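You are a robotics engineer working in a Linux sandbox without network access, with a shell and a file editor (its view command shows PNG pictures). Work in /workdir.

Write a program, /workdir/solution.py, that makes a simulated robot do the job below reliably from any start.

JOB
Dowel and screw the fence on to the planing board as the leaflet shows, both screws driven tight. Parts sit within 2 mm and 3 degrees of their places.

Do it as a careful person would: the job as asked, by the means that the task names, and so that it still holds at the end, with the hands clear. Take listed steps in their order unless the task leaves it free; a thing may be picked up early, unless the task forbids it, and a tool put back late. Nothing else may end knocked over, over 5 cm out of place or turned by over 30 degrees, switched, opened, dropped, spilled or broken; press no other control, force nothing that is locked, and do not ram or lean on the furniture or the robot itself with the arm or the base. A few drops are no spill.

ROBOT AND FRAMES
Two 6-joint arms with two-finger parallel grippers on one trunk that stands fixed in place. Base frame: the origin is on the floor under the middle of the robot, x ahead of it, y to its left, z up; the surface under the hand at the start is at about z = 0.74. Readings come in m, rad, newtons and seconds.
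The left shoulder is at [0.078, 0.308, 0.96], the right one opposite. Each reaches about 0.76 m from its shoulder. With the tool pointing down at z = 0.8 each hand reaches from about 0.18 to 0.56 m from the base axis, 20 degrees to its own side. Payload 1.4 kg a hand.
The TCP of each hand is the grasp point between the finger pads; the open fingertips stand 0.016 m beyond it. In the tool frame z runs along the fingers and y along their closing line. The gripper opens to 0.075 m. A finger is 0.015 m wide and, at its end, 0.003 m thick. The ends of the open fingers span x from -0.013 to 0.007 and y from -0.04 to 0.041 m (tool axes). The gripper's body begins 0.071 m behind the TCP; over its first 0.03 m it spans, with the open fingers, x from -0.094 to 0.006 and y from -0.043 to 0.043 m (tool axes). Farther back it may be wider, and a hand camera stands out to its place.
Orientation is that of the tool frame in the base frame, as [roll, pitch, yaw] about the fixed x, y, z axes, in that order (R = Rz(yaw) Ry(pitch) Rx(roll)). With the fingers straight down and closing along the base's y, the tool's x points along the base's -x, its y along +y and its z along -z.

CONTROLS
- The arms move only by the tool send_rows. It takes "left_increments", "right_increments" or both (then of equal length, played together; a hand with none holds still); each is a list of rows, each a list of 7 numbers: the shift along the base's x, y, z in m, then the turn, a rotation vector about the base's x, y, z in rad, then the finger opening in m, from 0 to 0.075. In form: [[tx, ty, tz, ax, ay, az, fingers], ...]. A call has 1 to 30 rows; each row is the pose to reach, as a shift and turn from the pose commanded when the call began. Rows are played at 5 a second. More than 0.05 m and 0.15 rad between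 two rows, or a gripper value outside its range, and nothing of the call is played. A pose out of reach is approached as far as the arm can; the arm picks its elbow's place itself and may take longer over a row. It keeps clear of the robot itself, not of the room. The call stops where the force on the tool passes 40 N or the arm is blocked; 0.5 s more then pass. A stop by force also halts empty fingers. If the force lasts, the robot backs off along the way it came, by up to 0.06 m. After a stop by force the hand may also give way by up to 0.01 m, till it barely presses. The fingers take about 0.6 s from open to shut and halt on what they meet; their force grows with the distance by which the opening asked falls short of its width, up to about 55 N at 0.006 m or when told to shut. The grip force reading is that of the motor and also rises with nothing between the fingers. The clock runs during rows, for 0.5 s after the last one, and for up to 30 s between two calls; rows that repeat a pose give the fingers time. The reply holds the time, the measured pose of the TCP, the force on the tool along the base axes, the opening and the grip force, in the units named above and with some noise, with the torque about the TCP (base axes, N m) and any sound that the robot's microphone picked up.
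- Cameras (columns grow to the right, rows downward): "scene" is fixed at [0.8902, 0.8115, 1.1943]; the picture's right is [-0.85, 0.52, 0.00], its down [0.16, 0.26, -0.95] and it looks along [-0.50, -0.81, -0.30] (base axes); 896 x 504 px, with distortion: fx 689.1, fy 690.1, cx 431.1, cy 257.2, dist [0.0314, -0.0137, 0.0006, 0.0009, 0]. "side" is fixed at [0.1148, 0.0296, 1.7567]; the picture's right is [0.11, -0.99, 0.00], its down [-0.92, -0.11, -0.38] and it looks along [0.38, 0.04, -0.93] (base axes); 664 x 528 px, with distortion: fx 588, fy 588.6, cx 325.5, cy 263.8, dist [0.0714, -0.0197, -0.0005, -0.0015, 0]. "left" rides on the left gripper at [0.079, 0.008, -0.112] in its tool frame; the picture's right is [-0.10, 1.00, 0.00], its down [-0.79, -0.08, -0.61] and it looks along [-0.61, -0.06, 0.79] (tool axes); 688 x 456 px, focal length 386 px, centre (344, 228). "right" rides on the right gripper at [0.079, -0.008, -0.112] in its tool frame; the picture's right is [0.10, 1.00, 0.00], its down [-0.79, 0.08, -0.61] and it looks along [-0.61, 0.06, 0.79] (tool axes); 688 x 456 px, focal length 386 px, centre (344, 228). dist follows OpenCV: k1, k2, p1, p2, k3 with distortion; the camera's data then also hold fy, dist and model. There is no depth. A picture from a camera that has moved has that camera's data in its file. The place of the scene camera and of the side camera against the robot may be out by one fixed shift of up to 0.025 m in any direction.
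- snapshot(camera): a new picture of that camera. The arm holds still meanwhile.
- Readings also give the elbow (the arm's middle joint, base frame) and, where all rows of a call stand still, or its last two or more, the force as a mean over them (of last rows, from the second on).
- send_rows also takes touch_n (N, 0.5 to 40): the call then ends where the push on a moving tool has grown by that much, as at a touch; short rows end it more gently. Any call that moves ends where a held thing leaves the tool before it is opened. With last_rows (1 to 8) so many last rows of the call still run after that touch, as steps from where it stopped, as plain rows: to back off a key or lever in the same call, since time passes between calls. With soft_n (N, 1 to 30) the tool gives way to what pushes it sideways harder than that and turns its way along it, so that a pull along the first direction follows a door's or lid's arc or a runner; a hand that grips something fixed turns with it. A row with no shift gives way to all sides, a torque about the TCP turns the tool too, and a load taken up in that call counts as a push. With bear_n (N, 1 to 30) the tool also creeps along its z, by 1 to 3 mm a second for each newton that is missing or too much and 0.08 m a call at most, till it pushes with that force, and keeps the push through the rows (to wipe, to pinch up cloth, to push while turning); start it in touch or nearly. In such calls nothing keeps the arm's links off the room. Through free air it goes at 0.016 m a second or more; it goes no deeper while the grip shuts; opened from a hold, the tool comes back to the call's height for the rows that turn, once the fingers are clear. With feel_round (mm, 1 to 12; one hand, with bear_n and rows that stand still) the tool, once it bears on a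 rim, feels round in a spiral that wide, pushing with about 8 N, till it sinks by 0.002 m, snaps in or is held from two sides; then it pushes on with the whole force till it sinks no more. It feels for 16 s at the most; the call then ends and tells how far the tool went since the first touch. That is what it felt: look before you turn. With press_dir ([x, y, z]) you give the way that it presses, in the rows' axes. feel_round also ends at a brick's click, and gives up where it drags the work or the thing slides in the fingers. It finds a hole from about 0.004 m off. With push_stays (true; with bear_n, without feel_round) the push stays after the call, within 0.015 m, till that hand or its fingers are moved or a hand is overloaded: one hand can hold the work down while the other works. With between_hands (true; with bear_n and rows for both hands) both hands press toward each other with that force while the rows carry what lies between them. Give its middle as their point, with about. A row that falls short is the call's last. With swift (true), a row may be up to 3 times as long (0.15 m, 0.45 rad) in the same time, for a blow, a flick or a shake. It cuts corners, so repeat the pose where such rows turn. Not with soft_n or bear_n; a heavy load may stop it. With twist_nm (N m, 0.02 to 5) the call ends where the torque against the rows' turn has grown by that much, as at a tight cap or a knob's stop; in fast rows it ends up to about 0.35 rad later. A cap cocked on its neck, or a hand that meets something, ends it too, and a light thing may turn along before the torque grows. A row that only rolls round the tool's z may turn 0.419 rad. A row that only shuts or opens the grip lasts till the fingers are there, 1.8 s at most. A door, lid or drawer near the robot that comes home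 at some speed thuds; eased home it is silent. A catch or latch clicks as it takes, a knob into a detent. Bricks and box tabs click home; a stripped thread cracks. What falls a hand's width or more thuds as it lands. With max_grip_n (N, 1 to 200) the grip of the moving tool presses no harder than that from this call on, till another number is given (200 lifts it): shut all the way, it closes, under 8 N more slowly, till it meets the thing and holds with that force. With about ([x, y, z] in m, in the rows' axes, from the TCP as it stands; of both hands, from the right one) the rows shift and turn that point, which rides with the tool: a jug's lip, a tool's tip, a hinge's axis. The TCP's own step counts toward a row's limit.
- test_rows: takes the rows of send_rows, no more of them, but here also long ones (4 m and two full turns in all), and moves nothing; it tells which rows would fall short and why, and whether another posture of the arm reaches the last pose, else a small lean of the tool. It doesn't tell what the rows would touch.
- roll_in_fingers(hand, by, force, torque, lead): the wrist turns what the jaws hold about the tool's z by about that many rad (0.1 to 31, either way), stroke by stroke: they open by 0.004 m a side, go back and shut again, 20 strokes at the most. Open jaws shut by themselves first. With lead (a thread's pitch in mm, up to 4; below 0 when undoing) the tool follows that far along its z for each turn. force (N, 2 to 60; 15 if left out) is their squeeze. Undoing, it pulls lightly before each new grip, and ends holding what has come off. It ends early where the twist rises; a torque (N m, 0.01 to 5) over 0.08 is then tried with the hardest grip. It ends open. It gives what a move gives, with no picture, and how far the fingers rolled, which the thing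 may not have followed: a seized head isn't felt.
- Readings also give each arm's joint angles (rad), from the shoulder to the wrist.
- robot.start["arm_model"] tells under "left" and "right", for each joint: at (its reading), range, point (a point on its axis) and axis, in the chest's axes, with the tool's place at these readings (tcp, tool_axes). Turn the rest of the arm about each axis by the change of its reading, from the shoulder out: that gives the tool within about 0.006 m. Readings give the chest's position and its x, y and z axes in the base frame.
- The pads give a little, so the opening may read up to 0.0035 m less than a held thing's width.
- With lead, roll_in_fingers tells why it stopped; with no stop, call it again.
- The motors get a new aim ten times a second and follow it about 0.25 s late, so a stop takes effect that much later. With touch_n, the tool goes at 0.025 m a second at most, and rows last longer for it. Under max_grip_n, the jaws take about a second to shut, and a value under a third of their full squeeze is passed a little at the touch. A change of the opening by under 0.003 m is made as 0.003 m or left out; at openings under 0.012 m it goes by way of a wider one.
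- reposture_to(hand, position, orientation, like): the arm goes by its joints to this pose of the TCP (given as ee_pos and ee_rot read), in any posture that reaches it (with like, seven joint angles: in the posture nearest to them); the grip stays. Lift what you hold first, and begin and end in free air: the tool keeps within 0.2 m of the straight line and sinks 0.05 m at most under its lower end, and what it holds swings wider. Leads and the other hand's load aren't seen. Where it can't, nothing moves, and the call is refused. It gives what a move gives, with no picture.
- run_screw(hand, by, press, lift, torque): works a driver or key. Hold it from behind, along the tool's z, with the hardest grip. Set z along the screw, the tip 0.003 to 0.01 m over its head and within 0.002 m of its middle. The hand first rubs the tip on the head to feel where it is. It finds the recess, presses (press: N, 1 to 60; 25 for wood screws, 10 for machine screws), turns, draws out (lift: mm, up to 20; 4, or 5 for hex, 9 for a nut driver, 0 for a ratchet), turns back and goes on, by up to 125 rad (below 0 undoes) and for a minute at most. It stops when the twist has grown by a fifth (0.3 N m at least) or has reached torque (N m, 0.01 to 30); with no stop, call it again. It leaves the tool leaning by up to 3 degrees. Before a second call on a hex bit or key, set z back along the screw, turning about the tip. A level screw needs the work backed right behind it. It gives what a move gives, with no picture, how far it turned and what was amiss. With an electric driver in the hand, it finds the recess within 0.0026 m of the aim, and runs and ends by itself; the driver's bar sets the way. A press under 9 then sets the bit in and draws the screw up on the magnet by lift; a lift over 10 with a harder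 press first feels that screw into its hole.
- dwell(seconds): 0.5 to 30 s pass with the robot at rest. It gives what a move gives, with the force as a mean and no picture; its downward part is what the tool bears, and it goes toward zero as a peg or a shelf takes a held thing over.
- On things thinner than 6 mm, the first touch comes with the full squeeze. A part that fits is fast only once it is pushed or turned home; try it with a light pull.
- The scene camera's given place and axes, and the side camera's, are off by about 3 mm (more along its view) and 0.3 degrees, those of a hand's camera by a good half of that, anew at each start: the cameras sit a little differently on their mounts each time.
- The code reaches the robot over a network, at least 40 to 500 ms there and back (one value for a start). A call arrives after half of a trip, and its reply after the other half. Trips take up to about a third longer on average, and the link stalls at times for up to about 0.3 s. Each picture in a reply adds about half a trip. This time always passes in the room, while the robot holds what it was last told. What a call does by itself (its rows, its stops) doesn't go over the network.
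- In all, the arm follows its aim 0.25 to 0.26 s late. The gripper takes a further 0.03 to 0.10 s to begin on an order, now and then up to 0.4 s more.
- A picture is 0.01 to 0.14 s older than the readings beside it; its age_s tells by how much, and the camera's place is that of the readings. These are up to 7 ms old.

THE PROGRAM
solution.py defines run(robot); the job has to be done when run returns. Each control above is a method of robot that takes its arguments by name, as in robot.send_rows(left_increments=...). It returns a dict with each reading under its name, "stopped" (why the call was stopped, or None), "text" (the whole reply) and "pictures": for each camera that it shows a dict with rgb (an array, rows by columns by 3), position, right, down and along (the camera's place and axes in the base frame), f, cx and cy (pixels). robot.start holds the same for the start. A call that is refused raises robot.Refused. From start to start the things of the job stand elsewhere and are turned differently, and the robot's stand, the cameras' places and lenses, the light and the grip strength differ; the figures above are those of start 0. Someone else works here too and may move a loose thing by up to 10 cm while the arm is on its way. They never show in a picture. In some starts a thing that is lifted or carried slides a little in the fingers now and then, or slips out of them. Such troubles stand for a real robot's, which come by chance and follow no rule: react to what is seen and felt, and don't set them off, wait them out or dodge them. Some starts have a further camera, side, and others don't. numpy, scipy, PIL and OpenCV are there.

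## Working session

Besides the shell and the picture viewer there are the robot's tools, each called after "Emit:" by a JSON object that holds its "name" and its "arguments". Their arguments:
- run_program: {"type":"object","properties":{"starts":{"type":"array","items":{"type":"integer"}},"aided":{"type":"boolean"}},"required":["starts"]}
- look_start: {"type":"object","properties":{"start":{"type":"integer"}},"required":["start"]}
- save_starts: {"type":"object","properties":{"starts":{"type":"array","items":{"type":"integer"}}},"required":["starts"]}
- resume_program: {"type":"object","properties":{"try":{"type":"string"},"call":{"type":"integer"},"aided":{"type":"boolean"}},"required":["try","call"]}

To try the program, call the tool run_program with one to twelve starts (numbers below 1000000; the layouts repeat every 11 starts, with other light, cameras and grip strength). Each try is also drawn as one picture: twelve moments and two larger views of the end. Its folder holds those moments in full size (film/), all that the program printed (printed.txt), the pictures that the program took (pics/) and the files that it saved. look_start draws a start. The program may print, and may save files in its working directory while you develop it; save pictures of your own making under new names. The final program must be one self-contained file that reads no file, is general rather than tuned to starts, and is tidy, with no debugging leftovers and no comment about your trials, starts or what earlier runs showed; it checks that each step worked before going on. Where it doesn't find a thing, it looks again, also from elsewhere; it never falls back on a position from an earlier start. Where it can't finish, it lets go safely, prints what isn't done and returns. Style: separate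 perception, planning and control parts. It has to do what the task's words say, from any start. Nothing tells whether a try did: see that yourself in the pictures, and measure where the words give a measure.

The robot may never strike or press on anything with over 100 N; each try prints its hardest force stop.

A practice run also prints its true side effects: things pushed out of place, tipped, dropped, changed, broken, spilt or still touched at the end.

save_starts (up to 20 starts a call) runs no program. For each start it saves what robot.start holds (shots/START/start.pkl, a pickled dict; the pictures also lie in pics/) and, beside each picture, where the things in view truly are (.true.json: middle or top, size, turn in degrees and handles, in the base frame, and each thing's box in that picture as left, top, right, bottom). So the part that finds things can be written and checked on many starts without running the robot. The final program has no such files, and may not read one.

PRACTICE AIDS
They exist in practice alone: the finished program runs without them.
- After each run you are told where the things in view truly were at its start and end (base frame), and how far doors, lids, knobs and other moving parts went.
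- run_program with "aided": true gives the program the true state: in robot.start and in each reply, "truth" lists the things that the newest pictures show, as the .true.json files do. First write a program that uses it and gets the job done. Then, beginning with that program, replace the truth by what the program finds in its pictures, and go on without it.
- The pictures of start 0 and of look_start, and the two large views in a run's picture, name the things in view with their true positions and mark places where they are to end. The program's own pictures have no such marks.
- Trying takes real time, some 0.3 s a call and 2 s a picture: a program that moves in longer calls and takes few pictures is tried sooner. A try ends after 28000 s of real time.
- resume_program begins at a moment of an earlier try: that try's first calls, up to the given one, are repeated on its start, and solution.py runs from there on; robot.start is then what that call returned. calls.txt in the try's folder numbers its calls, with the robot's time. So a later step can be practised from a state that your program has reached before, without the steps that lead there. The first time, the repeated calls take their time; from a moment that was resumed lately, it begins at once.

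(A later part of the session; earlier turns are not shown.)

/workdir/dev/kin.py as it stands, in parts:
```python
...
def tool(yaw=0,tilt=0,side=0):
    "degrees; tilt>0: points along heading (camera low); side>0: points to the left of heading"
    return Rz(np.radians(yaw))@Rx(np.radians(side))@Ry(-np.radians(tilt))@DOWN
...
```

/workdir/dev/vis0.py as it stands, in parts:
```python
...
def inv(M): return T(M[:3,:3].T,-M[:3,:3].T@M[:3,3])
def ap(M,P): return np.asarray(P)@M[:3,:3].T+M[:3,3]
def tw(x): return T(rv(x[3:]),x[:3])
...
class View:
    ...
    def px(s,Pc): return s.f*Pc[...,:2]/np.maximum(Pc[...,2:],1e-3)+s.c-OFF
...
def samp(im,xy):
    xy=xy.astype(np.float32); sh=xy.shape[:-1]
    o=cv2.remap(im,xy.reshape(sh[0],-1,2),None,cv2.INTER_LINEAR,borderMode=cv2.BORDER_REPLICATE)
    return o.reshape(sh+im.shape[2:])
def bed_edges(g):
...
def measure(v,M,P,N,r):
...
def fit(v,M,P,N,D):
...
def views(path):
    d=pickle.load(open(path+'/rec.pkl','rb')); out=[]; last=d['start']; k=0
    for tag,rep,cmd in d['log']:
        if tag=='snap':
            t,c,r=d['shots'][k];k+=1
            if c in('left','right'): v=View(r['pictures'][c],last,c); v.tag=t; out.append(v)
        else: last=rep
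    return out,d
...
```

```bash
cd /workdir; cat > /tmp/c.py <<'E'
import sys; sys.path.insert(0,'dev')
from vis0 import *
d=pickle.load(open(f'runs/004_start0/rec.pkl','rb'))
for i,(tag,rep,cmd) in enumerate(d['log']):
    if i in (37,38,39,41,43,45,46,49,52,55,56,58,60):
        R=Rot.from_euler('xyz',rep['right_ee_rot']).as_matrix()
        print(i,np.round(np.array(rep['right_ee_pos'])*1000,1),np.round(np.degrees(Rot.from_matrix(R@tool(5,20).T).as_rotvec()),2),rep['right_ft_force'],rep['right_moment'],rep['right_joint angles'])
E
python3 /tmp/c.py
```

```text
37 [ 470.5 -178.6  802. ] [ 0.36 -0.08  0.03] [0.0, 0.1, -0.5] [0.01, 0.02, 0.03] [0.293, 0.616, 0.0, 1.749, 0.431, 1.635, 0.195]
38 [ 470.4 -177.6  780.9] [ 0.26 -0.09  0.22] [-4.3, -1.5, 1.3] [0.04, -0.05, 0.04] [0.297, 0.661, 0.0, 1.77, 0.365, 1.637, 0.195]
39 [ 470.8 -178.5  781. ] [ 0.27 -0.2   0.11] [-0.4, -0.1, 0.4] [0.02, 0.01, 0.0] [0.293, 0.661, 0.0, 1.77, 0.365, 1.635, 0.194]
41 [ 470.9 -179.   780.8] [ 0.37 -0.19  0.15] [-0.9, 1.5, 1.1] [-0.01, 0.02, 0.0] [0.291, 0.661, 0.0, 1.77, 0.365, 1.635, 0.192]
43 [ 470.9 -178.7  780.6] [ 0.37 -0.19  0.15] [-1.4, -0.6, 4.9] [-0.01, 0.01, 0.04] [0.291, 0.661, 0.0, 1.77, 0.363, 1.635, 0.192]
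45 [ 470.8 -178.4  780.3] [ 0.32 -0.2   0.13] [-1.1, 0.2, 9.1] [-0.02, 0.07, 0.01] [0.293, 0.663, 0.0, 1.772, 0.36, 1.635, 0.192]
46 [ 470.9 -178.6  780.1] [ 0.32 -0.2   0.13] [-1.9, -0.4, 9.7] [-0.02, 0.07, -0.01] [0.293, 0.663, 0.0, 1.772, 0.36, 1.635, 0.192]
49 [ 470.9 -178.7  780.7] [ 0.37 -0.19  0.09] [-1.4, -0.1, 6.3] [-0.03, 0.05, 0.02] [0.293, 0.661, 0.0, 1.772, 0.361, 1.635, 0.192]
52 [ 470.9 -178.5  781.3] [ 0.38 -0.31  0.15] [-0.1, -0.1, -0.4] [-0.03, -0.01, 0.0] [0.293, 0.66, 0.0, 1.772, 0.363, 1.635, 0.192]
55 [ 468.1 -179.9  784.9] [0.16 0.42 0.03] [0.0, 0.5, -0.6] [0.05, 0.01, -0.01] [0.291, 0.649, 0.0, 1.768, 0.387, 1.635, 0.192]
56 [ 479.3 -177.2  779.7] [ 0.32 -0.2   0.19] [-6.8, -1.6, 10.0] [-0.07, 0.04, 0.02] [0.29, 0.689, 0.0, 1.724, 0.38, 1.635, 0.19]
58 [ 479.3 -177.2  778.9] [ 0.31 -0.08  0.19] [-10.5, -2.8, 20.9] [0.0, 0.1, -0.04] [0.29, 0.693, 0.0, 1.723, 0.379, 1.634, 0.188]
60 [ 479.5 -177.3  780.5] [ 0.26 -0.09  0.28] [-2.5, -0.7, 4.6] [-0.02, 0.07, 0.0] [0.29, 0.689, 0.0, 1.721, 0.386, 1.634, 0.187]
```

```bash
cd /workdir; df -h . | tail -1; cat > /tmp/a.py <<'E'
import sys; sys.path.insert(0,'dev')
from vis0 import *
import vis0
from scipy.optimize import least_squares
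O=pickle.load(open('/tmp/obs.pkl','rb'))
g=np.array([-.045,.016,.025,-.085,.053,.020,.004,.0014])
for st in (6,9,13):
  V,d=views(f'runs/003_start{st}')
  use=list(range(0,8))
  for gam in (1,2.2):
    P,N,D=bed_edges(g); F=[]
    for i in use:
        v=V[i]; keep=v.rgb; v.rgb=255*(keep/255)**gam; F.append(fit(v,O[st]['obs'][i]['M'],P,N,D)); v.rgb=keep
    def res(x):
        P,N,D=bed_edges(x[:8]); out=[]
        for j,i in enumerate(use):
            e,n,ok=F[j][1]; out.append(((V[i].px(ap(F[j][0]@tw(x[9+6*j:15+6*j]),P))-e)*n).sum(1)[ok])
        return np.concatenate(out)
    r=least_squares(res,np.r_[g,0,np.zeros(6*len(use))],loss='cauchy',f_scale=.5,x_scale=.001,max_nfev=15); print(st,gam,r.x[:8]*1000,np.median(np.abs(r.fun)))
  v=V[1]; M=O[st]['obs'][1]['M']; P,N,D=bed_edges(g); e,n,ok=measure(v,M,P,N,2); k=ok&(P[:,0]>.094)
  s=np.arange(-4,4.1,.5); p=v.px(ap(M,P)); print(np.round(samp(v.rgb,p[k][:,None]+s[None,:,None]*n[k][:,None]).mean(0)[:,0]))
E
python3 /tmp/a.py
```

```text
/dev/vda        252G  1.7G   80G   3% /
6 1 [-44.962   16.2231  24.925  -84.976   52.9325  19.9571   3.5829   1.0484] 0.06066642015742005
6 2.2 [-44.9174  16.0694  25.0322 -85.0541  53.0604  20.0033   3.9302   1.2543] 0.0417427497675562
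[219. 219. 220. 219. 217. 211. 200. 183. 161. 139. 121. 109. 104. 101. 101. 101. 102.]
9 1 [-44.9409  16.0677  25.0151 -85.041   53.0513  20.0249   3.9637   1.2714] 0.06442195104431504
9 2.2 [-44.9539  16.0201  25.0173 -85.0612  53.0767  20.037    4.0388   1.3576] 0.06458685907178177
[183. 183. 183. 183. 183. 183. 183. 170. 135.  99.  84.  82.  82.  82.  82.  82.  82.]
13 1 [-44.9363  16.2543  24.9497 -84.8579  52.8478  19.9591   3.5837   1.1197] 0.07712064781850783
13 2.2 [-44.9074  16.0666  25.0437 -85.0069  53.0343  20.0162   3.9143   1.3006] 0.05418789449638402
[190. 190. 190. 190. 188. 183. 172. 154. 130. 105.  85.  71.  65.  62.  62.  61.  61.]
```

```bash
cd /workdir; mkdir -p src; cat > src/00_head.py <<'E'
"""Dowel and screw the fence on to the planing board.

The file has five parts: geometry, the arm's model, perception, planning and
control. The steps of the job follow at the end.
"""
import functools
import itertools

import cv2
import numpy as np
from scipy import ndimage
from scipy.optimize import least_squares
from scipy.spatial.transform import Rotation

DEG = np.pi / 180
UP = np.array([0.0, 0.0, 1.0])
TABLE = 0.74


class Trouble(Exception):
    """A step did not work out."""


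# =============================================================================
# Geometry
# =============================================================================

def rot_x(a):
    c, s = np.cos(a), np.sin(a)
    return np.array([[1, 0, 0], [0, c, -s], [0, s, c]])


def rot_y(a):
    c, s = np.cos(a), np.sin(a)
    return np.array([[c, 0, s], [0, 1, 0], [-s, 0, c]])


def rot_z(a):
    c, s = np.cos(a), np.sin(a)
    return np.array([[c, -s, 0], [s, c, 0], [0, 0, 1]])


def rot_exp(vector):
    return cv2.Rodrigues(np.array(vector, float))[0]


def rot_log(matrix):
    return Rotation.from_matrix(matrix).as_rotvec()


def pose(rotation=np.eye(3), place=(0, 0, 0)):
    out = np.eye(4)
    out[:3, :3] = rotation
    out[:3, 3] = place
    return out


def flat_pose(x, y, yaw, z=TABLE):
    return pose(rot_z(yaw), (x, y, z))


def inverse(frame):
    return pose(frame[:3, :3].T, -frame[:3, :3].T @ frame[:3, 3])


def apply(frame, points):
    return np.asarray(points, float) @ frame[:3, :3].T + frame[:3, 3]


def twist_exp(twist):
    return pose(rot_exp(twist[3:]), twist[:3])


def twist_log(frame):
    return np.r_[frame[:3, 3], rot_log(frame[:3, :3])]


def shifted(frame, shift):
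    return pose(frame[:3, :3], frame[:3, 3] + shift)


def raised(frame, height):
    return shifted(frame, UP * height)


def blend(a, b, share):
    turn = rot_exp(share * rot_log(b[:3, :3] @ a[:3, :3].T))
    return pose(turn @ a[:3, :3], a[:3, 3] + share * (b[:3, 3] - a[:3, 3]))


def gap(a, b):
    """Distance and angle between two poses."""
    return norm(a[:3, 3] - b[:3, 3]), norm(rot_log(a[:3, :3] @ b[:3, :3].T))


def yaw_of(frame):
    return np.arctan2(frame[1, 0], frame[0, 0])


def wrap(angle, period=2 * np.pi):
    return (angle + period / 2) % period - period / 2


def norm(vector):
    return float(np.linalg.norm(vector))


def unit(vectors):
    vectors = np.asarray(vectors, float)
    return vectors / (np.linalg.norm(vectors, axis=-1, keepdims=True) + 1e-12)


def turn_between(a, b):
    """The least rotation that takes direction a to direction b."""
    axis = np.cross(a, b)
    return rot_exp(unit(axis) * np.arctan2(norm(axis), np.dot(a, b)))


def adjoint(frame):
    """Takes a twist about the frame's origin and axes into the parent frame."""
    rotation = frame[:3, :3]
    lever = np.cross(frame[:3, 3], rotation.T).T
    return np.block([[rotation, lever], [np.zeros((3, 3)), rotation]])


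def spread(shift, turn):
    """Covariance of a twist, from standard deviations in m and rad."""
    return np.diag(np.r_[np.ones(3) * shift, np.ones(3) * turn] ** 2)


def aim(yaw, tilt=0.0, side=0.0):
    """Tool orientation: fingers down, swung forward along yaw by tilt and to its left by side."""
    return rot_z(yaw) @ rot_x(side) @ rot_y(-tilt) @ np.diag([-1.0, 1.0, -1.0])

E
cat > src/10_arm.py <<'E'

# =============================================================================
# The arm's model: kinematics, and what separates the true pose from the reading
# =============================================================================

class Kinematics:
    """Closed-form kinematics. Joints: base, shoulder, elbow, wrist pitch, wrist yaw, roll."""

    TOOL = np.array([[0.0, 0, 1], [0, 1, 0], [-1, 0, 0]])
    MASSES = (1.5, 1.0, 0.5, 1.0)

    def __init__(self, model, chest):
        used = [0, 1, 3, 4, 5, 6]
        rest = np.array([0, 0, np.pi / 2, 0, np.pi / 2, 0])
        at, limits, points, axes = (np.array(model[k], float)[used] for k in ("at", "range", "point", "axis"))
        chain, joints = pose(place=chest), []
        for turn, point, axis in zip(rest - at, points, unit(axes)):
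            joints.append(apply(chain, point))
            rotation = rot_exp(axis * turn)
            chain = chain @ pose(rotation, point - rotation @ point)
        tcp = apply(chain, model["tcp"])
        self.base = np.r_[joints[0][:2], joints[1][2]]
        self.shoulder = joints[1][0] - joints[0][0]
        self.upper = joints[2][2] - joints[1][2]
        self.fore = (joints[3] - joints[2])[[0, 2]]
        self.wrist = joints[4][0] - joints[3][0]
        self.hand = np.array([joints[3][2] - tcp[2], 0, tcp[0] - joints[4][0]])
        sense = np.sign(axes[0][2])
        limits[4] = np.pi / 2 - limits[4]
        limits = np.sort(limits * np.array([sense, 1, 1, 1, sense, sense])[:, None])
        self.low, self.high = limits.T

    def chain(self, q):
        """The tool's pose, and a point and an axis for each joint."""
        turn = rot_z(q[0])
        slope = q[1] + q[2] - np.pi / 2
        pitched = turn @ rot_y(slope + q[3])
        shoulder = self.base + turn[:, 0] * self.shoulder
        elbow = shoulder + turn @ rot_y(q[1])[:, 2] * self.upper
        wrist = elbow + turn @ rot_y(slope) @ [self.fore[0], 0, self.fore[1]]
        centre = wrist + pitched[:, 0] * self.wrist
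        rotation = pitched @ rot_z(q[4]) @ rot_x(q[5]) @ self.TOOL
        points = np.array([self.base, shoulder, elbow, wrist, centre, centre])
        axes = np.array([UP, turn[:, 1], turn[:, 1], turn[:, 1], pitched[:, 2], rotation[:, 2]])
        return pose(rotation, centre + rotation @ self.hand), points, axes

    def forward(self, q):
        return self.chain(q)[0]

    def solve(self, tool):
        """Joint angles for a pose, and the length that the arm could still stretch."""
        centre = tool[:3, 3] - tool[:3, :3] @ self.hand - self.base
        azimuth = np.arctan2(centre[1], centre[0])
        m = rot_z(-azimuth) @ tool[:3, :3] @ self.TOOL.T
        pitch = np.arctan2(-m[2, 0], m[0, 0])
        x = np.hypot(centre[0], centre[1]) - self.shoulder - self.wrist * np.cos(pitch)
        z = centre[2] + self.wrist * np.sin(pitch)
        a, b, span = self.upper, np.hypot(*self.fore), np.hypot(x, z)
        bend = np.arccos(min(1, max(-1, (span ** 2 - a * a - b * b) / (2 * a * b))))
        shoulder = np.pi / 2 - np.arctan2(z, x) - np.arctan2(b * np.sin(bend), a + b * np.cos(bend))
        elbow = bend + np.arctan2(self.fore[1], self.fore[0])
        q = np.array([azimuth, shoulder, elbow, pitch - shoulder - elbow + np.pi / 2,
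                      np.arcsin(min(1, max(-1, m[1, 0]))), np.arctan2(-m[1, 2], m[1, 1])])
        return q, a + b - span

    def joints(self, tool):
        return self.solve(tool)[0]

    def room(self, tool):
        """How far inside the workspace a pose lies, in m; 0.1 rad to a joint's stop counts as 0.01."""
        q, stretch = self.solve(tool)
        return min(stretch, 0.1 * np.min(q - self.low), 0.1 * np.min(self.high - q))

    def weight_torques(self, q, load=0.0):
        tool, points, axes = self.chain(q)
        centres = [(points[1] + points[2]) / 2, (points[2] + points[3]) / 2, points[4],
                   points[4] + 0.055 * axes[5], tool[:3, 3]]
        masses = np.r_[self.MASSES, load]
        carried = masses * (np.array([1, 2, 3, 5, 5]) >= np.arange(6)[:, None])
        lever = carried @ np.array(centres) - carried.sum(1)[:, None] * points
        return 9.81 * (axes[:, 1] * lever[:, 0] - axes[:, 0] * lever[:, 1])


class Calibration:
    """Estimates both arms' joint offsets, sag and camera mounts from sightings of flat-lying things."""

    PRIOR_MEAN = np.r_[np.zeros(6), np.array([0.03, 0.15, 0.35, 0.35]) * DEG, np.zeros(6)]
    PRIOR_SPREAD = np.r_[np.array([0.6, 1.0, 1.5, 1.6, 1.5, 2.5]) * DEG, np.array([0.05, 0.15, 0.3, 0.3]) * DEG,
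                         np.full(3, 0.0015), np.full(3, 0.15 * DEG)]
    PLAY = spread(0.0007, 0.13 * DEG)

    def __init__(self, kinematics):
        self.kinematics = kinematics
        self.terms = {side: self.PRIOR_MEAN.copy() for side in kinematics}
        self.lift = 0.0
        self.marks = []
        self.sightings = []

    def _true(self, side, q, torques, terms, lift):
        bent = q + terms[:6]
        bent[1:5] += terms[6:10] * torques[1:5]
        return raised(self.kinematics[side].forward(bent), lift)

    def true(self, side, read, load=0.0):
        """Where the tool truly is at this reading."""
        arm = self.kinematics[side]
        q = arm.joints(read)
        return self._true(side, q, arm.weight_torques(q, load), self.terms[side], self.lift)

    def reading(self, side, true, load=0.0):
        """The reading at which the tool truly has this pose."""
        arm, terms = self.kinematics[side], self.terms[side]
        q = arm.joints(raised(true, -self.lift)) - terms[:6]
        q[1:5] -= terms[6:10] * arm.weight_torques(q, load)[1:5]
        return arm.forward(q)

    def mount(self, side, given):
        return given @ twist_exp(self.terms[side][10:])

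    def new_mark(self, frame):
        self.marks.append(np.r_[frame[:2, 3], yaw_of(frame)])
        return len(self.marks) - 1

    def mark(self, index):
        return flat_pose(*self.marks[index])

    def add(self, view, mark, fit):
        """Takes in the fit of a mark in a view and solves again."""
        arm = self.kinematics[view.side]
        q = arm.joints(view.read)
        covariance = np.linalg.inv(fit.information + np.linalg.inv(spread(0.1, 0.5))) + self.PLAY
        weight = np.linalg.inv(np.linalg.cholesky(covariance))
        self.sightings.append((view.side, q, arm.weight_torques(q), view.given_mount,
                               inverse(view.mount) @ fit.in_tool, weight, mark))
        self._solve()

    def _solve(self):
        sides = list(self.kinematics)

        def unpack(x):
            return dict(zip(sides, x[:32].reshape(2, 16))), x[32], x[33:].reshape(-1, 3)

        def residuals(x):
            terms, lift, marks = unpack(x)
            out = [(terms[side] - self.PRIOR_MEAN) / self.PRIOR_SPREAD for side in sides]
            out.append([lift / 0.003])
            out.append((marks - self.marks).ravel() / 0.5)
            for side, q, torques, given, seen, weight, mark in self.sightings:
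                camera = given @ twist_exp(terms[side][10:])
                tool = self._true(side, q, torques, terms[side], lift)
                error = weight @ twist_log(camera @ seen @ inverse(flat_pose(*marks[mark])) @ tool)
                out.append(error / (1 + error @ error / 25) ** 0.25)
            return np.concatenate(out)

        start = np.r_[self.terms[sides[0]], self.terms[sides[1]], self.lift, np.ravel(self.marks)]
        found = least_squares(residuals, start, x_scale=0.01, method="lm", ftol=1e-3, xtol=1e-5).x
        self.terms, self.lift, marks = unpack(found)
        self.marks = list(marks)

E
cat > /tmp/a.py <<'E'
import sys; sys.path.insert(0,'dev')
from vis0 import *
V,d=views('runs/002_start0')
def back(v,px,axis,val):
    r=np.c_[(np.array(px,float)+.5-v.c)/v.f,np.ones(len(px))]@v.mount[:3,:3].T; o=v.mount[:3,3]
    return o+r*((val-o[axis])/r[:,axis])[:,None]
for i in (14,7):
    v=V[i]; g=cv2.GaussianBlur(v.rgb,(0,0),.7)
    m=cv2.morphologyEx(((v.v>.08)&(v.u>.05)&(v.L<.4)).astype(np.uint8),cv2.MORPH_CLOSE,np.ones((5,5)))
    n,lab=cv2.connectedComponents(m); m=(lab==lab[440,340]).astype(np.uint8)
    c=max(cv2.findContours(m,cv2.RETR_EXTERNAL,cv2.CHAIN_APPROX_NONE)[0],key=len); c=cv2.approxPolyDP(c,1.5,True)[:,0]
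    print('view',i,v.w)
    A=back(v,c,0,.0065); 
    for k,p in enumerate(c):
        sg=1 if p[0]>340 else -1
        print(p,'on x-face: t,z',np.round([abs(A[k,1])-v.w/2,A[k,2]],4)*1000,'' if i==14 else ('on y-face x,z',np.round(back(v,[p],1,sg*v.w/2)[0,[0,2]]*1000,1)))
E
python3 /tmp/a.py
```

```text
view 14 0.0
[534 455] on x-face: t,z [ 33.5 -81.4] 
[530 445] on x-face: t,z [ 33.4 -79.7] 
[529 431] on x-face: t,z [ 34.2 -77.1] 
[526 430] on x-face: t,z [ 33.7 -76.9] 
[526 424] on x-face: t,z [ 34.1 -75.8] 
[533 414] on x-face: t,z [ 36.4 -73.7] 
[511 367] on x-face: t,z [ 35.5 -63.3] 
[505 363] on x-face: t,z [ 34.4 -62.3] 
[495 361] on x-face: t,z [ 32.2 -62. ] 
[459 360] on x-face: t,z [ 24.  -62.3] 
[457 358] on x-face: t,z [ 23.6 -61.8] 
[458 346] on x-face: t,z [ 24.6 -58.6] 
[452 324] on x-face: t,z [ 24.6 -52.4] 
[417 279] on x-face: t,z [ 18.2 -37.8] 
[407 262] on x-face: t,z [ 16.3 -31.3] 
[367 213] on x-face: t,z [ 5.9 -8.9] 
[354 174] on x-face: t,z [ 2.1 15.8] 
[350 169] on x-face: t,z [ 0.7 19.4] 
[345 169] on x-face: t,z [ 1.3 19.1] 
[341 172] on x-face: t,z [ 2.8 16.5] 
[330 210] on x-face: t,z [ 6.2 -8.9] 
[314 226] on x-face: t,z [ 10.9 -18.1] 
[257 297] on x-face: t,z [ 22.9 -48. ] 
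[250 311] on x-face: t,z [ 23.8 -52.4] 
[239 350] on x-face: t,z [ 24.1 -63. ] 
[235 354] on x-face: t,z [ 24.7 -64. ] 
[ 34 333] on x-face: t,z [ 66.6 -61.8] 
[ 17 334] on x-face: t,z [ 69.7 -62.3] 
[  6 348] on x-face: t,z [ 69.6 -65.7] 
[  7 351] on x-face: t,z [ 69.  -66.3] 
[ 14 351] on x-face: t,z [ 67.7 -66.2] 
[  8 350] on x-face: t,z [ 69.  -66.1] 
[  9 344] on x-face: t,z [ 69.7 -64.7] 
[ 13 340] on x-face: t,z [ 69.5 -63.8] 
[ 23 340] on x-face: t,z [ 67.7 -63.6] 
[ 23 336] on x-face: t,z [ 68.2 -62.7] 
[ 28 335] on x-face: t,z [ 67.5 -62.4] 
[ 28 341] on x-face: t,z [ 66.6 -63.8] 
[ 33 341] on x-face: t,z [ 65.6 -63.7] 
[ 34 336] on x-face: t,z [ 66.2 -62.6] 
[233 355] on x-face: t,z [ 25.1 -64.3] 
[234 365] on x-face: t,z [ 24.3 -66.6] 
[230 378] on x-face: t,z [ 24.5 -69.5] 
[231 394] on x-face: t,z [ 23.5 -72.8] 
[194 393] on x-face: t,z [ 30.5 -73. ] 
[158 378] on x-face: t,z [ 38.2 -70.3] 
[143 390] on x-face: t,z [ 40.  -72.9] 
[135 390] on x-face: t,z [ 41.5 -73. ] 
[133 399] on x-face: t,z [ 41.1 -74.7] 
[116 416] on x-face: t,z [ 42.7 -78. ] 
[121 411] on x-face: t,z [ 42.2 -77.1] 
[126 412] on x-face: t,z [ 41.3 -77.2] 
[124 424] on x-face: t,z [ 40.7 -79.3] 
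[119 425] on x-face: t,z [ 41.5 -79.5] 
[119 431] on x-face: t,z [ 41.  -80.5] 
[114 442] on x-face: t,z [ 41.  -82.3] 
[120 455] on x-face: t,z [ 39.2 -84.3] 
view 7 0.0749
[687 266] on x-face: t,z [ 71.6 -22.3] ('on y-face x,z', array([ 51.4, -77.2]))
[680 262] on x-face: t,z [ 70.6 -20.5] ('on y-face x,z', array([ 51.2, -76.2]))
[593 176] on x-face: t,z [70.7 34.2] ('on y-face x,z', array([ 51.2, -55. ]))
[589 178] on x-face: t,z [67.8 32. ] ('on y-face x,z', array([ 50.5, -54.3]))
[543 245] on x-face: t,z [ 26.4 -17.2] ('on y-face x,z', array([ 33.5, -52.1]))
[533 256] on x-face: t,z [ 20.7 -23.1] ('on y-face x,z', array([ 29.5, -51. ]))
[532 262] on x-face: t,z [ 19.2 -26. ] ('on y-face x,z', array([ 28.4, -51.6]))
[523 259] on x-face: t,z [ 16.8 -24.9] ('on y-face x,z', array([ 26.4, -48.5]))
[508 244] on x-face: t,z [ 14.5 -18.1] ('on y-face x,z', array([ 24.3, -40.9]))
[485 227] on x-face: t,z [ 9.5 -9.9] ('on y-face x,z', array([ 19.2, -27.6]))
[464 199] on x-face: t,z [6.5 6.6] ('on y-face x,z', array([15.7, -8.3]))
[463 202] on x-face: t,z [5.6 4.5] ('on y-face x,z', array([14.6, -8.4]))
[458 202] on x-face: t,z [3.7 4.2] ('on y-face x,z', array([12. , -4.6]))
[464 207] on x-face: t,z [5.2 1.2] ('on y-face x,z', array([ 14. , -10.4]))
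[466 217] on x-face: t,z [ 4.3 -4.9] ('on y-face x,z', array([ 12.9, -14.2]))
[470 219] on x-face: t,z [ 5.4 -5.9] ('on y-face x,z', array([ 14.4, -17.3]))
[473 233] on x-face: t,z [  4.3 -13.7] ('on y-face x,z', array([ 12.9, -22.3]))
[479 240] on x-face: t,z [  5.4 -17.2] ('on y-face x,z', array([ 14.3, -27.2]))
[481 247] on x-face: t,z [  5.  -20.6] ('on y-face x,z', array([ 13.8, -29.7]))
[486 251] on x-face: t,z [  6.1 -22.4] ('on y-face x,z', array([ 15.2, -33. ]))
[490 266] on x-face: t,z [  5.2 -29.2] ('on y-face x,z', array([ 14.1, -37.8]))
[493 268] on x-face: t,z [  5.9 -29.9] ('on y-face x,z', array([ 14.9, -39.4]))
[520 324] on x-face: t,z [  6.5 -50.1] ('on y-face x,z', array([ 15.7, -57.8]))
[520 329] on x-face: t,z [  5.9 -51.7] ('on y-face x,z', array([ 14.9, -58.6]))
[515 339] on x-face: t,z [  3.5 -54.8] ('on y-face x,z', array([ 11.7, -58.8]))
[507 349] on x-face: t,z [  0.4 -57.8] ('on y-face x,z', array([  7.2, -58.3]))
[504 357] on x-face: t,z [ -1. -60.] ('on y-face x,z', array([  4.8, -58.8]))
[500 360] on x-face: t,z [ -2.3 -60.9] ('on y-face x,z', array([  2.6, -58.2]))
[498 368] on x-face: t,z [ -3.4 -62.9] ('on y-face x,z', array([  0.5, -58.9]))
[494 371] on x-face: t,z [ -4.6 -63.7] ('on y-face x,z', array([ -1.8, -58.3]))
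[492 379] on x-face: t,z [ -5.7 -65.7] ('on y-face x,z', array([ -4. , -59.1]))
[488 382] on x-face: t,z [ -6.8 -66.5] ('on y-face x,z', array([ -6.4, -58.5]))
[484 392] on x-face: t,z [ -8.4 -68.8] ('on y-face x,z', array([-10.1, -59.1]))
[488 390] on x-face: t,z [ -7.3 -68.3] ('on y-face x,z', array([ -7.7, -59.9]))
[502 370] on x-face: t,z [ -2.6 -63.4] ('on y-face x,z', array([  1.9, -60.4]))
[506 359] on x-face: t,z [ -0.7 -60.5] ('on y-face x,z', array([  5.3, -59.6]))
[511 354] on x-face: t,z [  0.9 -59.1] ('on y-face x,z', array([  8. , -60.2]))
[516 354] on x-face: t,z [  2.2 -59. ] ('on y-face x,z', array([  9.8, -61.4]))
[517 342] on x-face: t,z [  3.6 -55.6] ('on y-face x,z', array([ 12. , -59.8]))
[523 337] on x-face: t,z [  5.7 -54. ] ('on y-face x,z', array([ 14.7, -60.5]))
[530 336] on x-face: t,z [  7.7 -53.6] ('on y-face x,z', array([ 17.1, -62. ]))
[535 344] on x-face: t,z [  8.  -55.9] ('on y-face x,z', array([ 17.5, -64.3]))
[535 349] on x-face: t,z [  7.4 -57.3] ('on y-face x,z', array([ 16.8, -65. ]))
[540 351] on x-face: t,z [  8.4 -57.8] ('on y-face x,z', array([ 18. , -66.3]))
[539 356] on x-face: t,z [  7.6 -59.2] ('on y-face x,z', array([ 17.1, -66.8]))
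[534 356] on x-face: t,z [  6.4 -59.2] ('on y-face x,z', array([ 15.6, -65.8]))
[535 364] on x-face: t,z [  5.7 -61.4] ('on y-face x,z', array([ 14.8, -67.1]))
[528 374] on x-face: t,z [  3.1 -64. ] ('on y-face x,z', array([ 11.2, -67.1]))
[525 375] on x-face: t,z [  2.3 -64.3] ('on y-face x,z', array([ 10. , -66.6]))
[523 382] on x-face: t,z [  1.2 -66. ] ('on y-face x,z', array([  8.3, -67.2]))
[504 408] on x-face: t,z [ -5.1 -72.1] ('on y-face x,z', array([ -2.9, -67. ]))
[499 408] on x-face: t,z [ -6.2 -72.1] ('on y-face x,z', array([ -5.2, -65.8]))
[495 405] on x-face: t,z [ -6.9 -71.5] ('on y-face x,z', array([ -6.6, -64.3]))
[476 407] on x-face: t,z [-11.  -72.2] ('on y-face x,z', array([-17.1, -59.4]))
[445 405] on x-face: t,z [-17.4 -72.1] ('on y-face x,z', array([-39.3, -47.2]))
[445 387] on x-face: t,z [-16.5 -68.2] ('on y-face x,z', array([-35.8, -42.9]))
[442 382] on x-face: t,z [-16.9 -67.1] ('on y-face x,z', array([-37.5, -40.2]))
[444 387] on x-face: t,z [-16.8 -68.2] ('on y-face x,z', array([-36.7, -42.4]))
[444 404] on x-face: t,z [-17.5 -71.9] ('on y-face x,z', array([-40. , -46.5]))
[441 407] on x-face: t,z [-18.3 -72.5] ('on y-face x,z', array([-43.4, -45.8]))
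[338 402] on x-face: t,z [-35.9 -72.6] ('on y-face x,z', array([ 432. , -300.8]))
[335 400] on x-face: t,z [-35.3 -72.2] ('on y-face x,z', array([ 469.7, -323. ]))
[337 365] on x-face: t,z [-35.6 -64.5] ('on y-face x,z', array([ 450. , -351.6]))
[329 356] on x-face: t,z [-33.9 -62.4] ('on y-face x,z', array([ 609.4, -469.8]))
[314 353] on x-face: t,z [-30.6 -61.8] ('on y-face x,z', array([ 2726.1, -1919.5]))
[226 349] on x-face: t,z [-11.7 -62.1] ('on y-face x,z', array([-41.2, -29.7]))
[216 347] on x-face: t,z [ -9.5 -61.8] ('on y-face x,z', array([-28. , -38.1]))
[211 343] on x-face: t,z [ -8.2 -60.8] ('on y-face x,z', array([-21.5, -41.3]))
[210 345] on x-face: t,z [ -8.2 -61.4] ('on y-face x,z', array([-21.2, -42.3]))
[202 346] on x-face: t,z [ -6.6 -61.7] ('on y-face x,z', array([-14.2, -47.5]))
[179 342] on x-face: t,z [ -1.5 -61.1] ('on y-face x,z', array([  2.5, -58.3]))
[175 339] on x-face: t,z [ -0.5 -60.4] ('on y-face x,z', array([  5.4, -59.6]))
[175 334] on x-face: t,z [ -0.  -59.1] ('on y-face x,z', array([  6.4, -59.1]))
[178 332] on x-face: t,z [ -0.5 -58.5] ('on y-face x,z', array([  5.3, -57.7]))
[177 326] on x-face: t,z [  0.3 -57. ] ('on y-face x,z', array([  7.1, -57.4]))
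[174 324] on x-face: t,z [  1.1 -56.5] ('on y-face x,z', array([  9.1, -58.4]))
[171 302] on x-face: t,z [  3.9 -50.3] ('on y-face x,z', array([ 15. , -57.4]))
[175 294] on x-face: t,z [  3.8 -47.7] ('on y-face x,z', array([ 14.8, -55. ]))
[187 295] on x-face: t,z [  1.  -47.8] ('on y-face x,z', array([  8.8, -49.8]))
[179 293] on x-face: t,z [  3.  -47.3] ('on y-face x,z', array([ 13.2, -53.3]))
[179 286] on x-face: t,z [  3.8 -45.1] ('on y-face x,z', array([ 14.7, -52.6]))
[181 280] on x-face: t,z [  3.9 -43. ] ('on y-face x,z', array([ 15.1, -51.1]))
[186 276] on x-face: t,z [  3.2 -41.5] ('on y-face x,z', array([ 13.6, -48.3]))
[188 266] on x-face: t,z [  3.8 -37.9] ('on y-face x,z', array([ 14.8, -46.3]))
[194 264] on x-face: t,z [  2.5 -37. ] ('on y-face x,z', array([ 12.3, -42.9]))
[195 254] on x-face: t,z [  3.4 -33.1] ('on y-face x,z', array([ 14.1, -41.3]))
[201 251] on x-face: t,z [  2.2 -31.8] ('on y-face x,z', array([ 11.6, -37.4]))
[201 245] on x-face: t,z [  2.9 -29.3] ('on y-face x,z', array([ 13.1, -36.7]))
[204 243] on x-face: t,z [  2.4 -28.4] ('on y-face x,z', array([ 11.9, -34.5]))
[205 233] on x-face: t,z [  3.3 -24. ] ('on y-face x,z', array([ 13.9, -32.8]))
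[209 225] on x-face: t,z [  3.2 -20.1] ('on y-face x,z', array([ 13.7, -29.1]))
[216 223] on x-face: t,z [  1.5 -18.9] ('on y-face x,z', array([ 10. , -23.3]))
[218 217] on x-face: t,z [  1.7 -15.8] ('on y-face x,z', array([ 10.4, -20.9]))
[222 217] on x-face: t,z [  0.5 -15.7] ('on y-face x,z', array([  7.7, -17.3]))
[220 216] on x-face: t,z [  1.2 -15.3] ('on y-face x,z', array([  9.4, -19. ]))
[221 210] on x-face: t,z [  1.7 -12.1] ('on y-face x,z', array([ 10.4, -17.4]))
[235 209] on x-face: t,z [ -2.4 -11. ] ('on y-face x,z', array([ 0., -2.]))
[237 205] on x-face: t,z [-2.6 -8.7] ('on y-face x,z', array([-0.4,  1. ]))
[237 198] on x-face: t,z [-1.7 -4.7] ('on y-face x,z', array([2.1, 1.8]))
[239 196] on x-face: t,z [-2.1 -3.4] ('on y-face x,z', array([1. , 4.7]))
[233 195] on x-face: t,z [-0.  -3.1] ('on y-face x,z', array([ 6.4, -3. ]))
[233 186] on x-face: t,z [1.2 2.4] ('on y-face x,z', array([ 9.3, -2. ]))
[236 184] on x-face: t,z [0.5 3.8] ('on y-face x,z', array([7.7, 2. ]))
[233 184] on x-face: t,z [1.5 3.7] ('on y-face x,z', array([10. , -1.8]))
[230 178] on x-face: t,z [3.4 7.4] ('on y-face x,z', array([14. , -4.7]))
[230 183] on x-face: t,z [2.6 4.1] ('on y-face x,z', array([12.4, -5.2]))
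[223 190] on x-face: t,z [ 3.9 -0.6] ('on y-face x,z', array([ 14.9, -13.4]))
[218 190] on x-face: t,z [ 5.5 -0.9] ('on y-face x,z', array([ 17.9, -18.1]))
[213 194] on x-face: t,z [ 6.4 -3.5] ('on y-face x,z', array([ 19.5, -22.8]))
[210 202] on x-face: t,z [ 6.1 -8.2] ('on y-face x,z', array([ 19. , -25.9]))
[201 206] on x-face: t,z [  8.2 -10.8] ('on y-face x,z', array([ 22.4, -32.7]))
[196 212] on x-face: t,z [  8.8 -14.2] ('on y-face x,z', array([ 23.2, -36.5]))
[189 214] on x-face: t,z [ 10.5 -15.5] ('on y-face x,z', array([ 25.6, -40.7]))
[187 219] on x-face: t,z [ 10.3 -18. ] ('on y-face x,z', array([ 25.4, -42.2]))
[182 219] on x-face: t,z [ 11.7 -18.2] ('on y-face x,z', array([ 27.2, -44.7]))
[145 247] on x-face: t,z [ 17.2 -31.8] ('on y-face x,z', array([ 33.3, -61.1]))
[140 253] on x-face: t,z [ 17.5 -34.3] ('on y-face x,z', array([ 33.6, -63. ]))
[136 253] on x-face: t,z [ 18.5 -34.4] ('on y-face x,z', array([ 34.6, -64.1]))
[ 92 287] on x-face: t,z [ 23.4 -47.3] ('on y-face x,z', array([ 38.8, -75.7]))
[ 91 291] on x-face: t,z [ 23.  -48.5] ('on y-face x,z', array([ 38.4, -76.1]))
[ 79 302] on x-face: t,z [ 23.9 -52. ] ('on y-face x,z', array([ 39.1, -78.7]))
[ 78 308] on x-face: t,z [ 23.3 -53.7] ('on y-face x,z', array([ 38.6, -79.2]))
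[ 72 312] on x-face: t,z [ 23.9 -54.9] ('on y-face x,z', array([ 39.1, -80.3]))
[ 72 316] on x-face: t,z [ 23.3 -56. ] ('on y-face x,z', array([ 38.7, -80.6]))
[ 60 325] on x-face: t,z [ 24.5 -58.6] ('on y-face x,z', array([ 39.5, -82.6]))
[ 56 334] on x-face: t,z [ 24.  -60.9] ('on y-face x,z', array([ 39.2, -83.6]))
[ 32 361] on x-face: t,z [ 24.9 -67.4] ('on y-face x,z', array([ 39.8, -87.6]))
[  0 359] on x-face: t,z [ 30.9 -67.3] ('on y-face x,z', array([ 43.8, -90. ]))
[  0 383] on x-face: t,z [ 27.6 -72.2] ('on y-face x,z', array([ 41.8, -91.3]))
[ 36 385] on x-face: t,z [ 21.2 -72.3] ('on y-face x,z', array([ 36.9, -88.7]))
[ 46 388] on x-face: t,z [ 19.1 -72.7] ('on y-face x,z', array([ 35.1, -88. ]))
[ 61 408] on x-face: t,z [ 14.4 -76.3] ('on y-face x,z', array([ 30.3, -87.9]))
[ 66 421] on x-face: t,z [ 12.3 -78.6] ('on y-face x,z', array([ 27.9, -88.3]))
[ 71 424] on x-face: t,z [ 11.2 -79. ] ('on y-face x,z', array([ 26.5, -88. ]))
[ 92 452] on x-face: t,z [  5.4 -83.4] ('on y-face x,z', array([ 17.8, -87.8]))
[ 92 455] on x-face: t,z [  5.2 -83.9] ('on y-face x,z', array([ 17.3, -88. ]))
[573 455] on x-face: t,z [  5.3 -80.5] ('on y-face x,z', array([ 14.2, -83.8]))
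[574 450] on x-face: t,z [  5.9 -79.6] ('on y-face x,z', array([ 15. , -83.4]))
[580 450] on x-face: t,z [  7.1 -79.6] ('on y-face x,z', array([ 16.5, -84. ]))
[583 455] on x-face: t,z [  7.3 -80.5] ('on y-face x,z', array([ 16.7, -84.8]))
[687 455] on x-face: t,z [ 28.7 -79.6] ('on y-face x,z', array([ 34.9, -92.1]))
```

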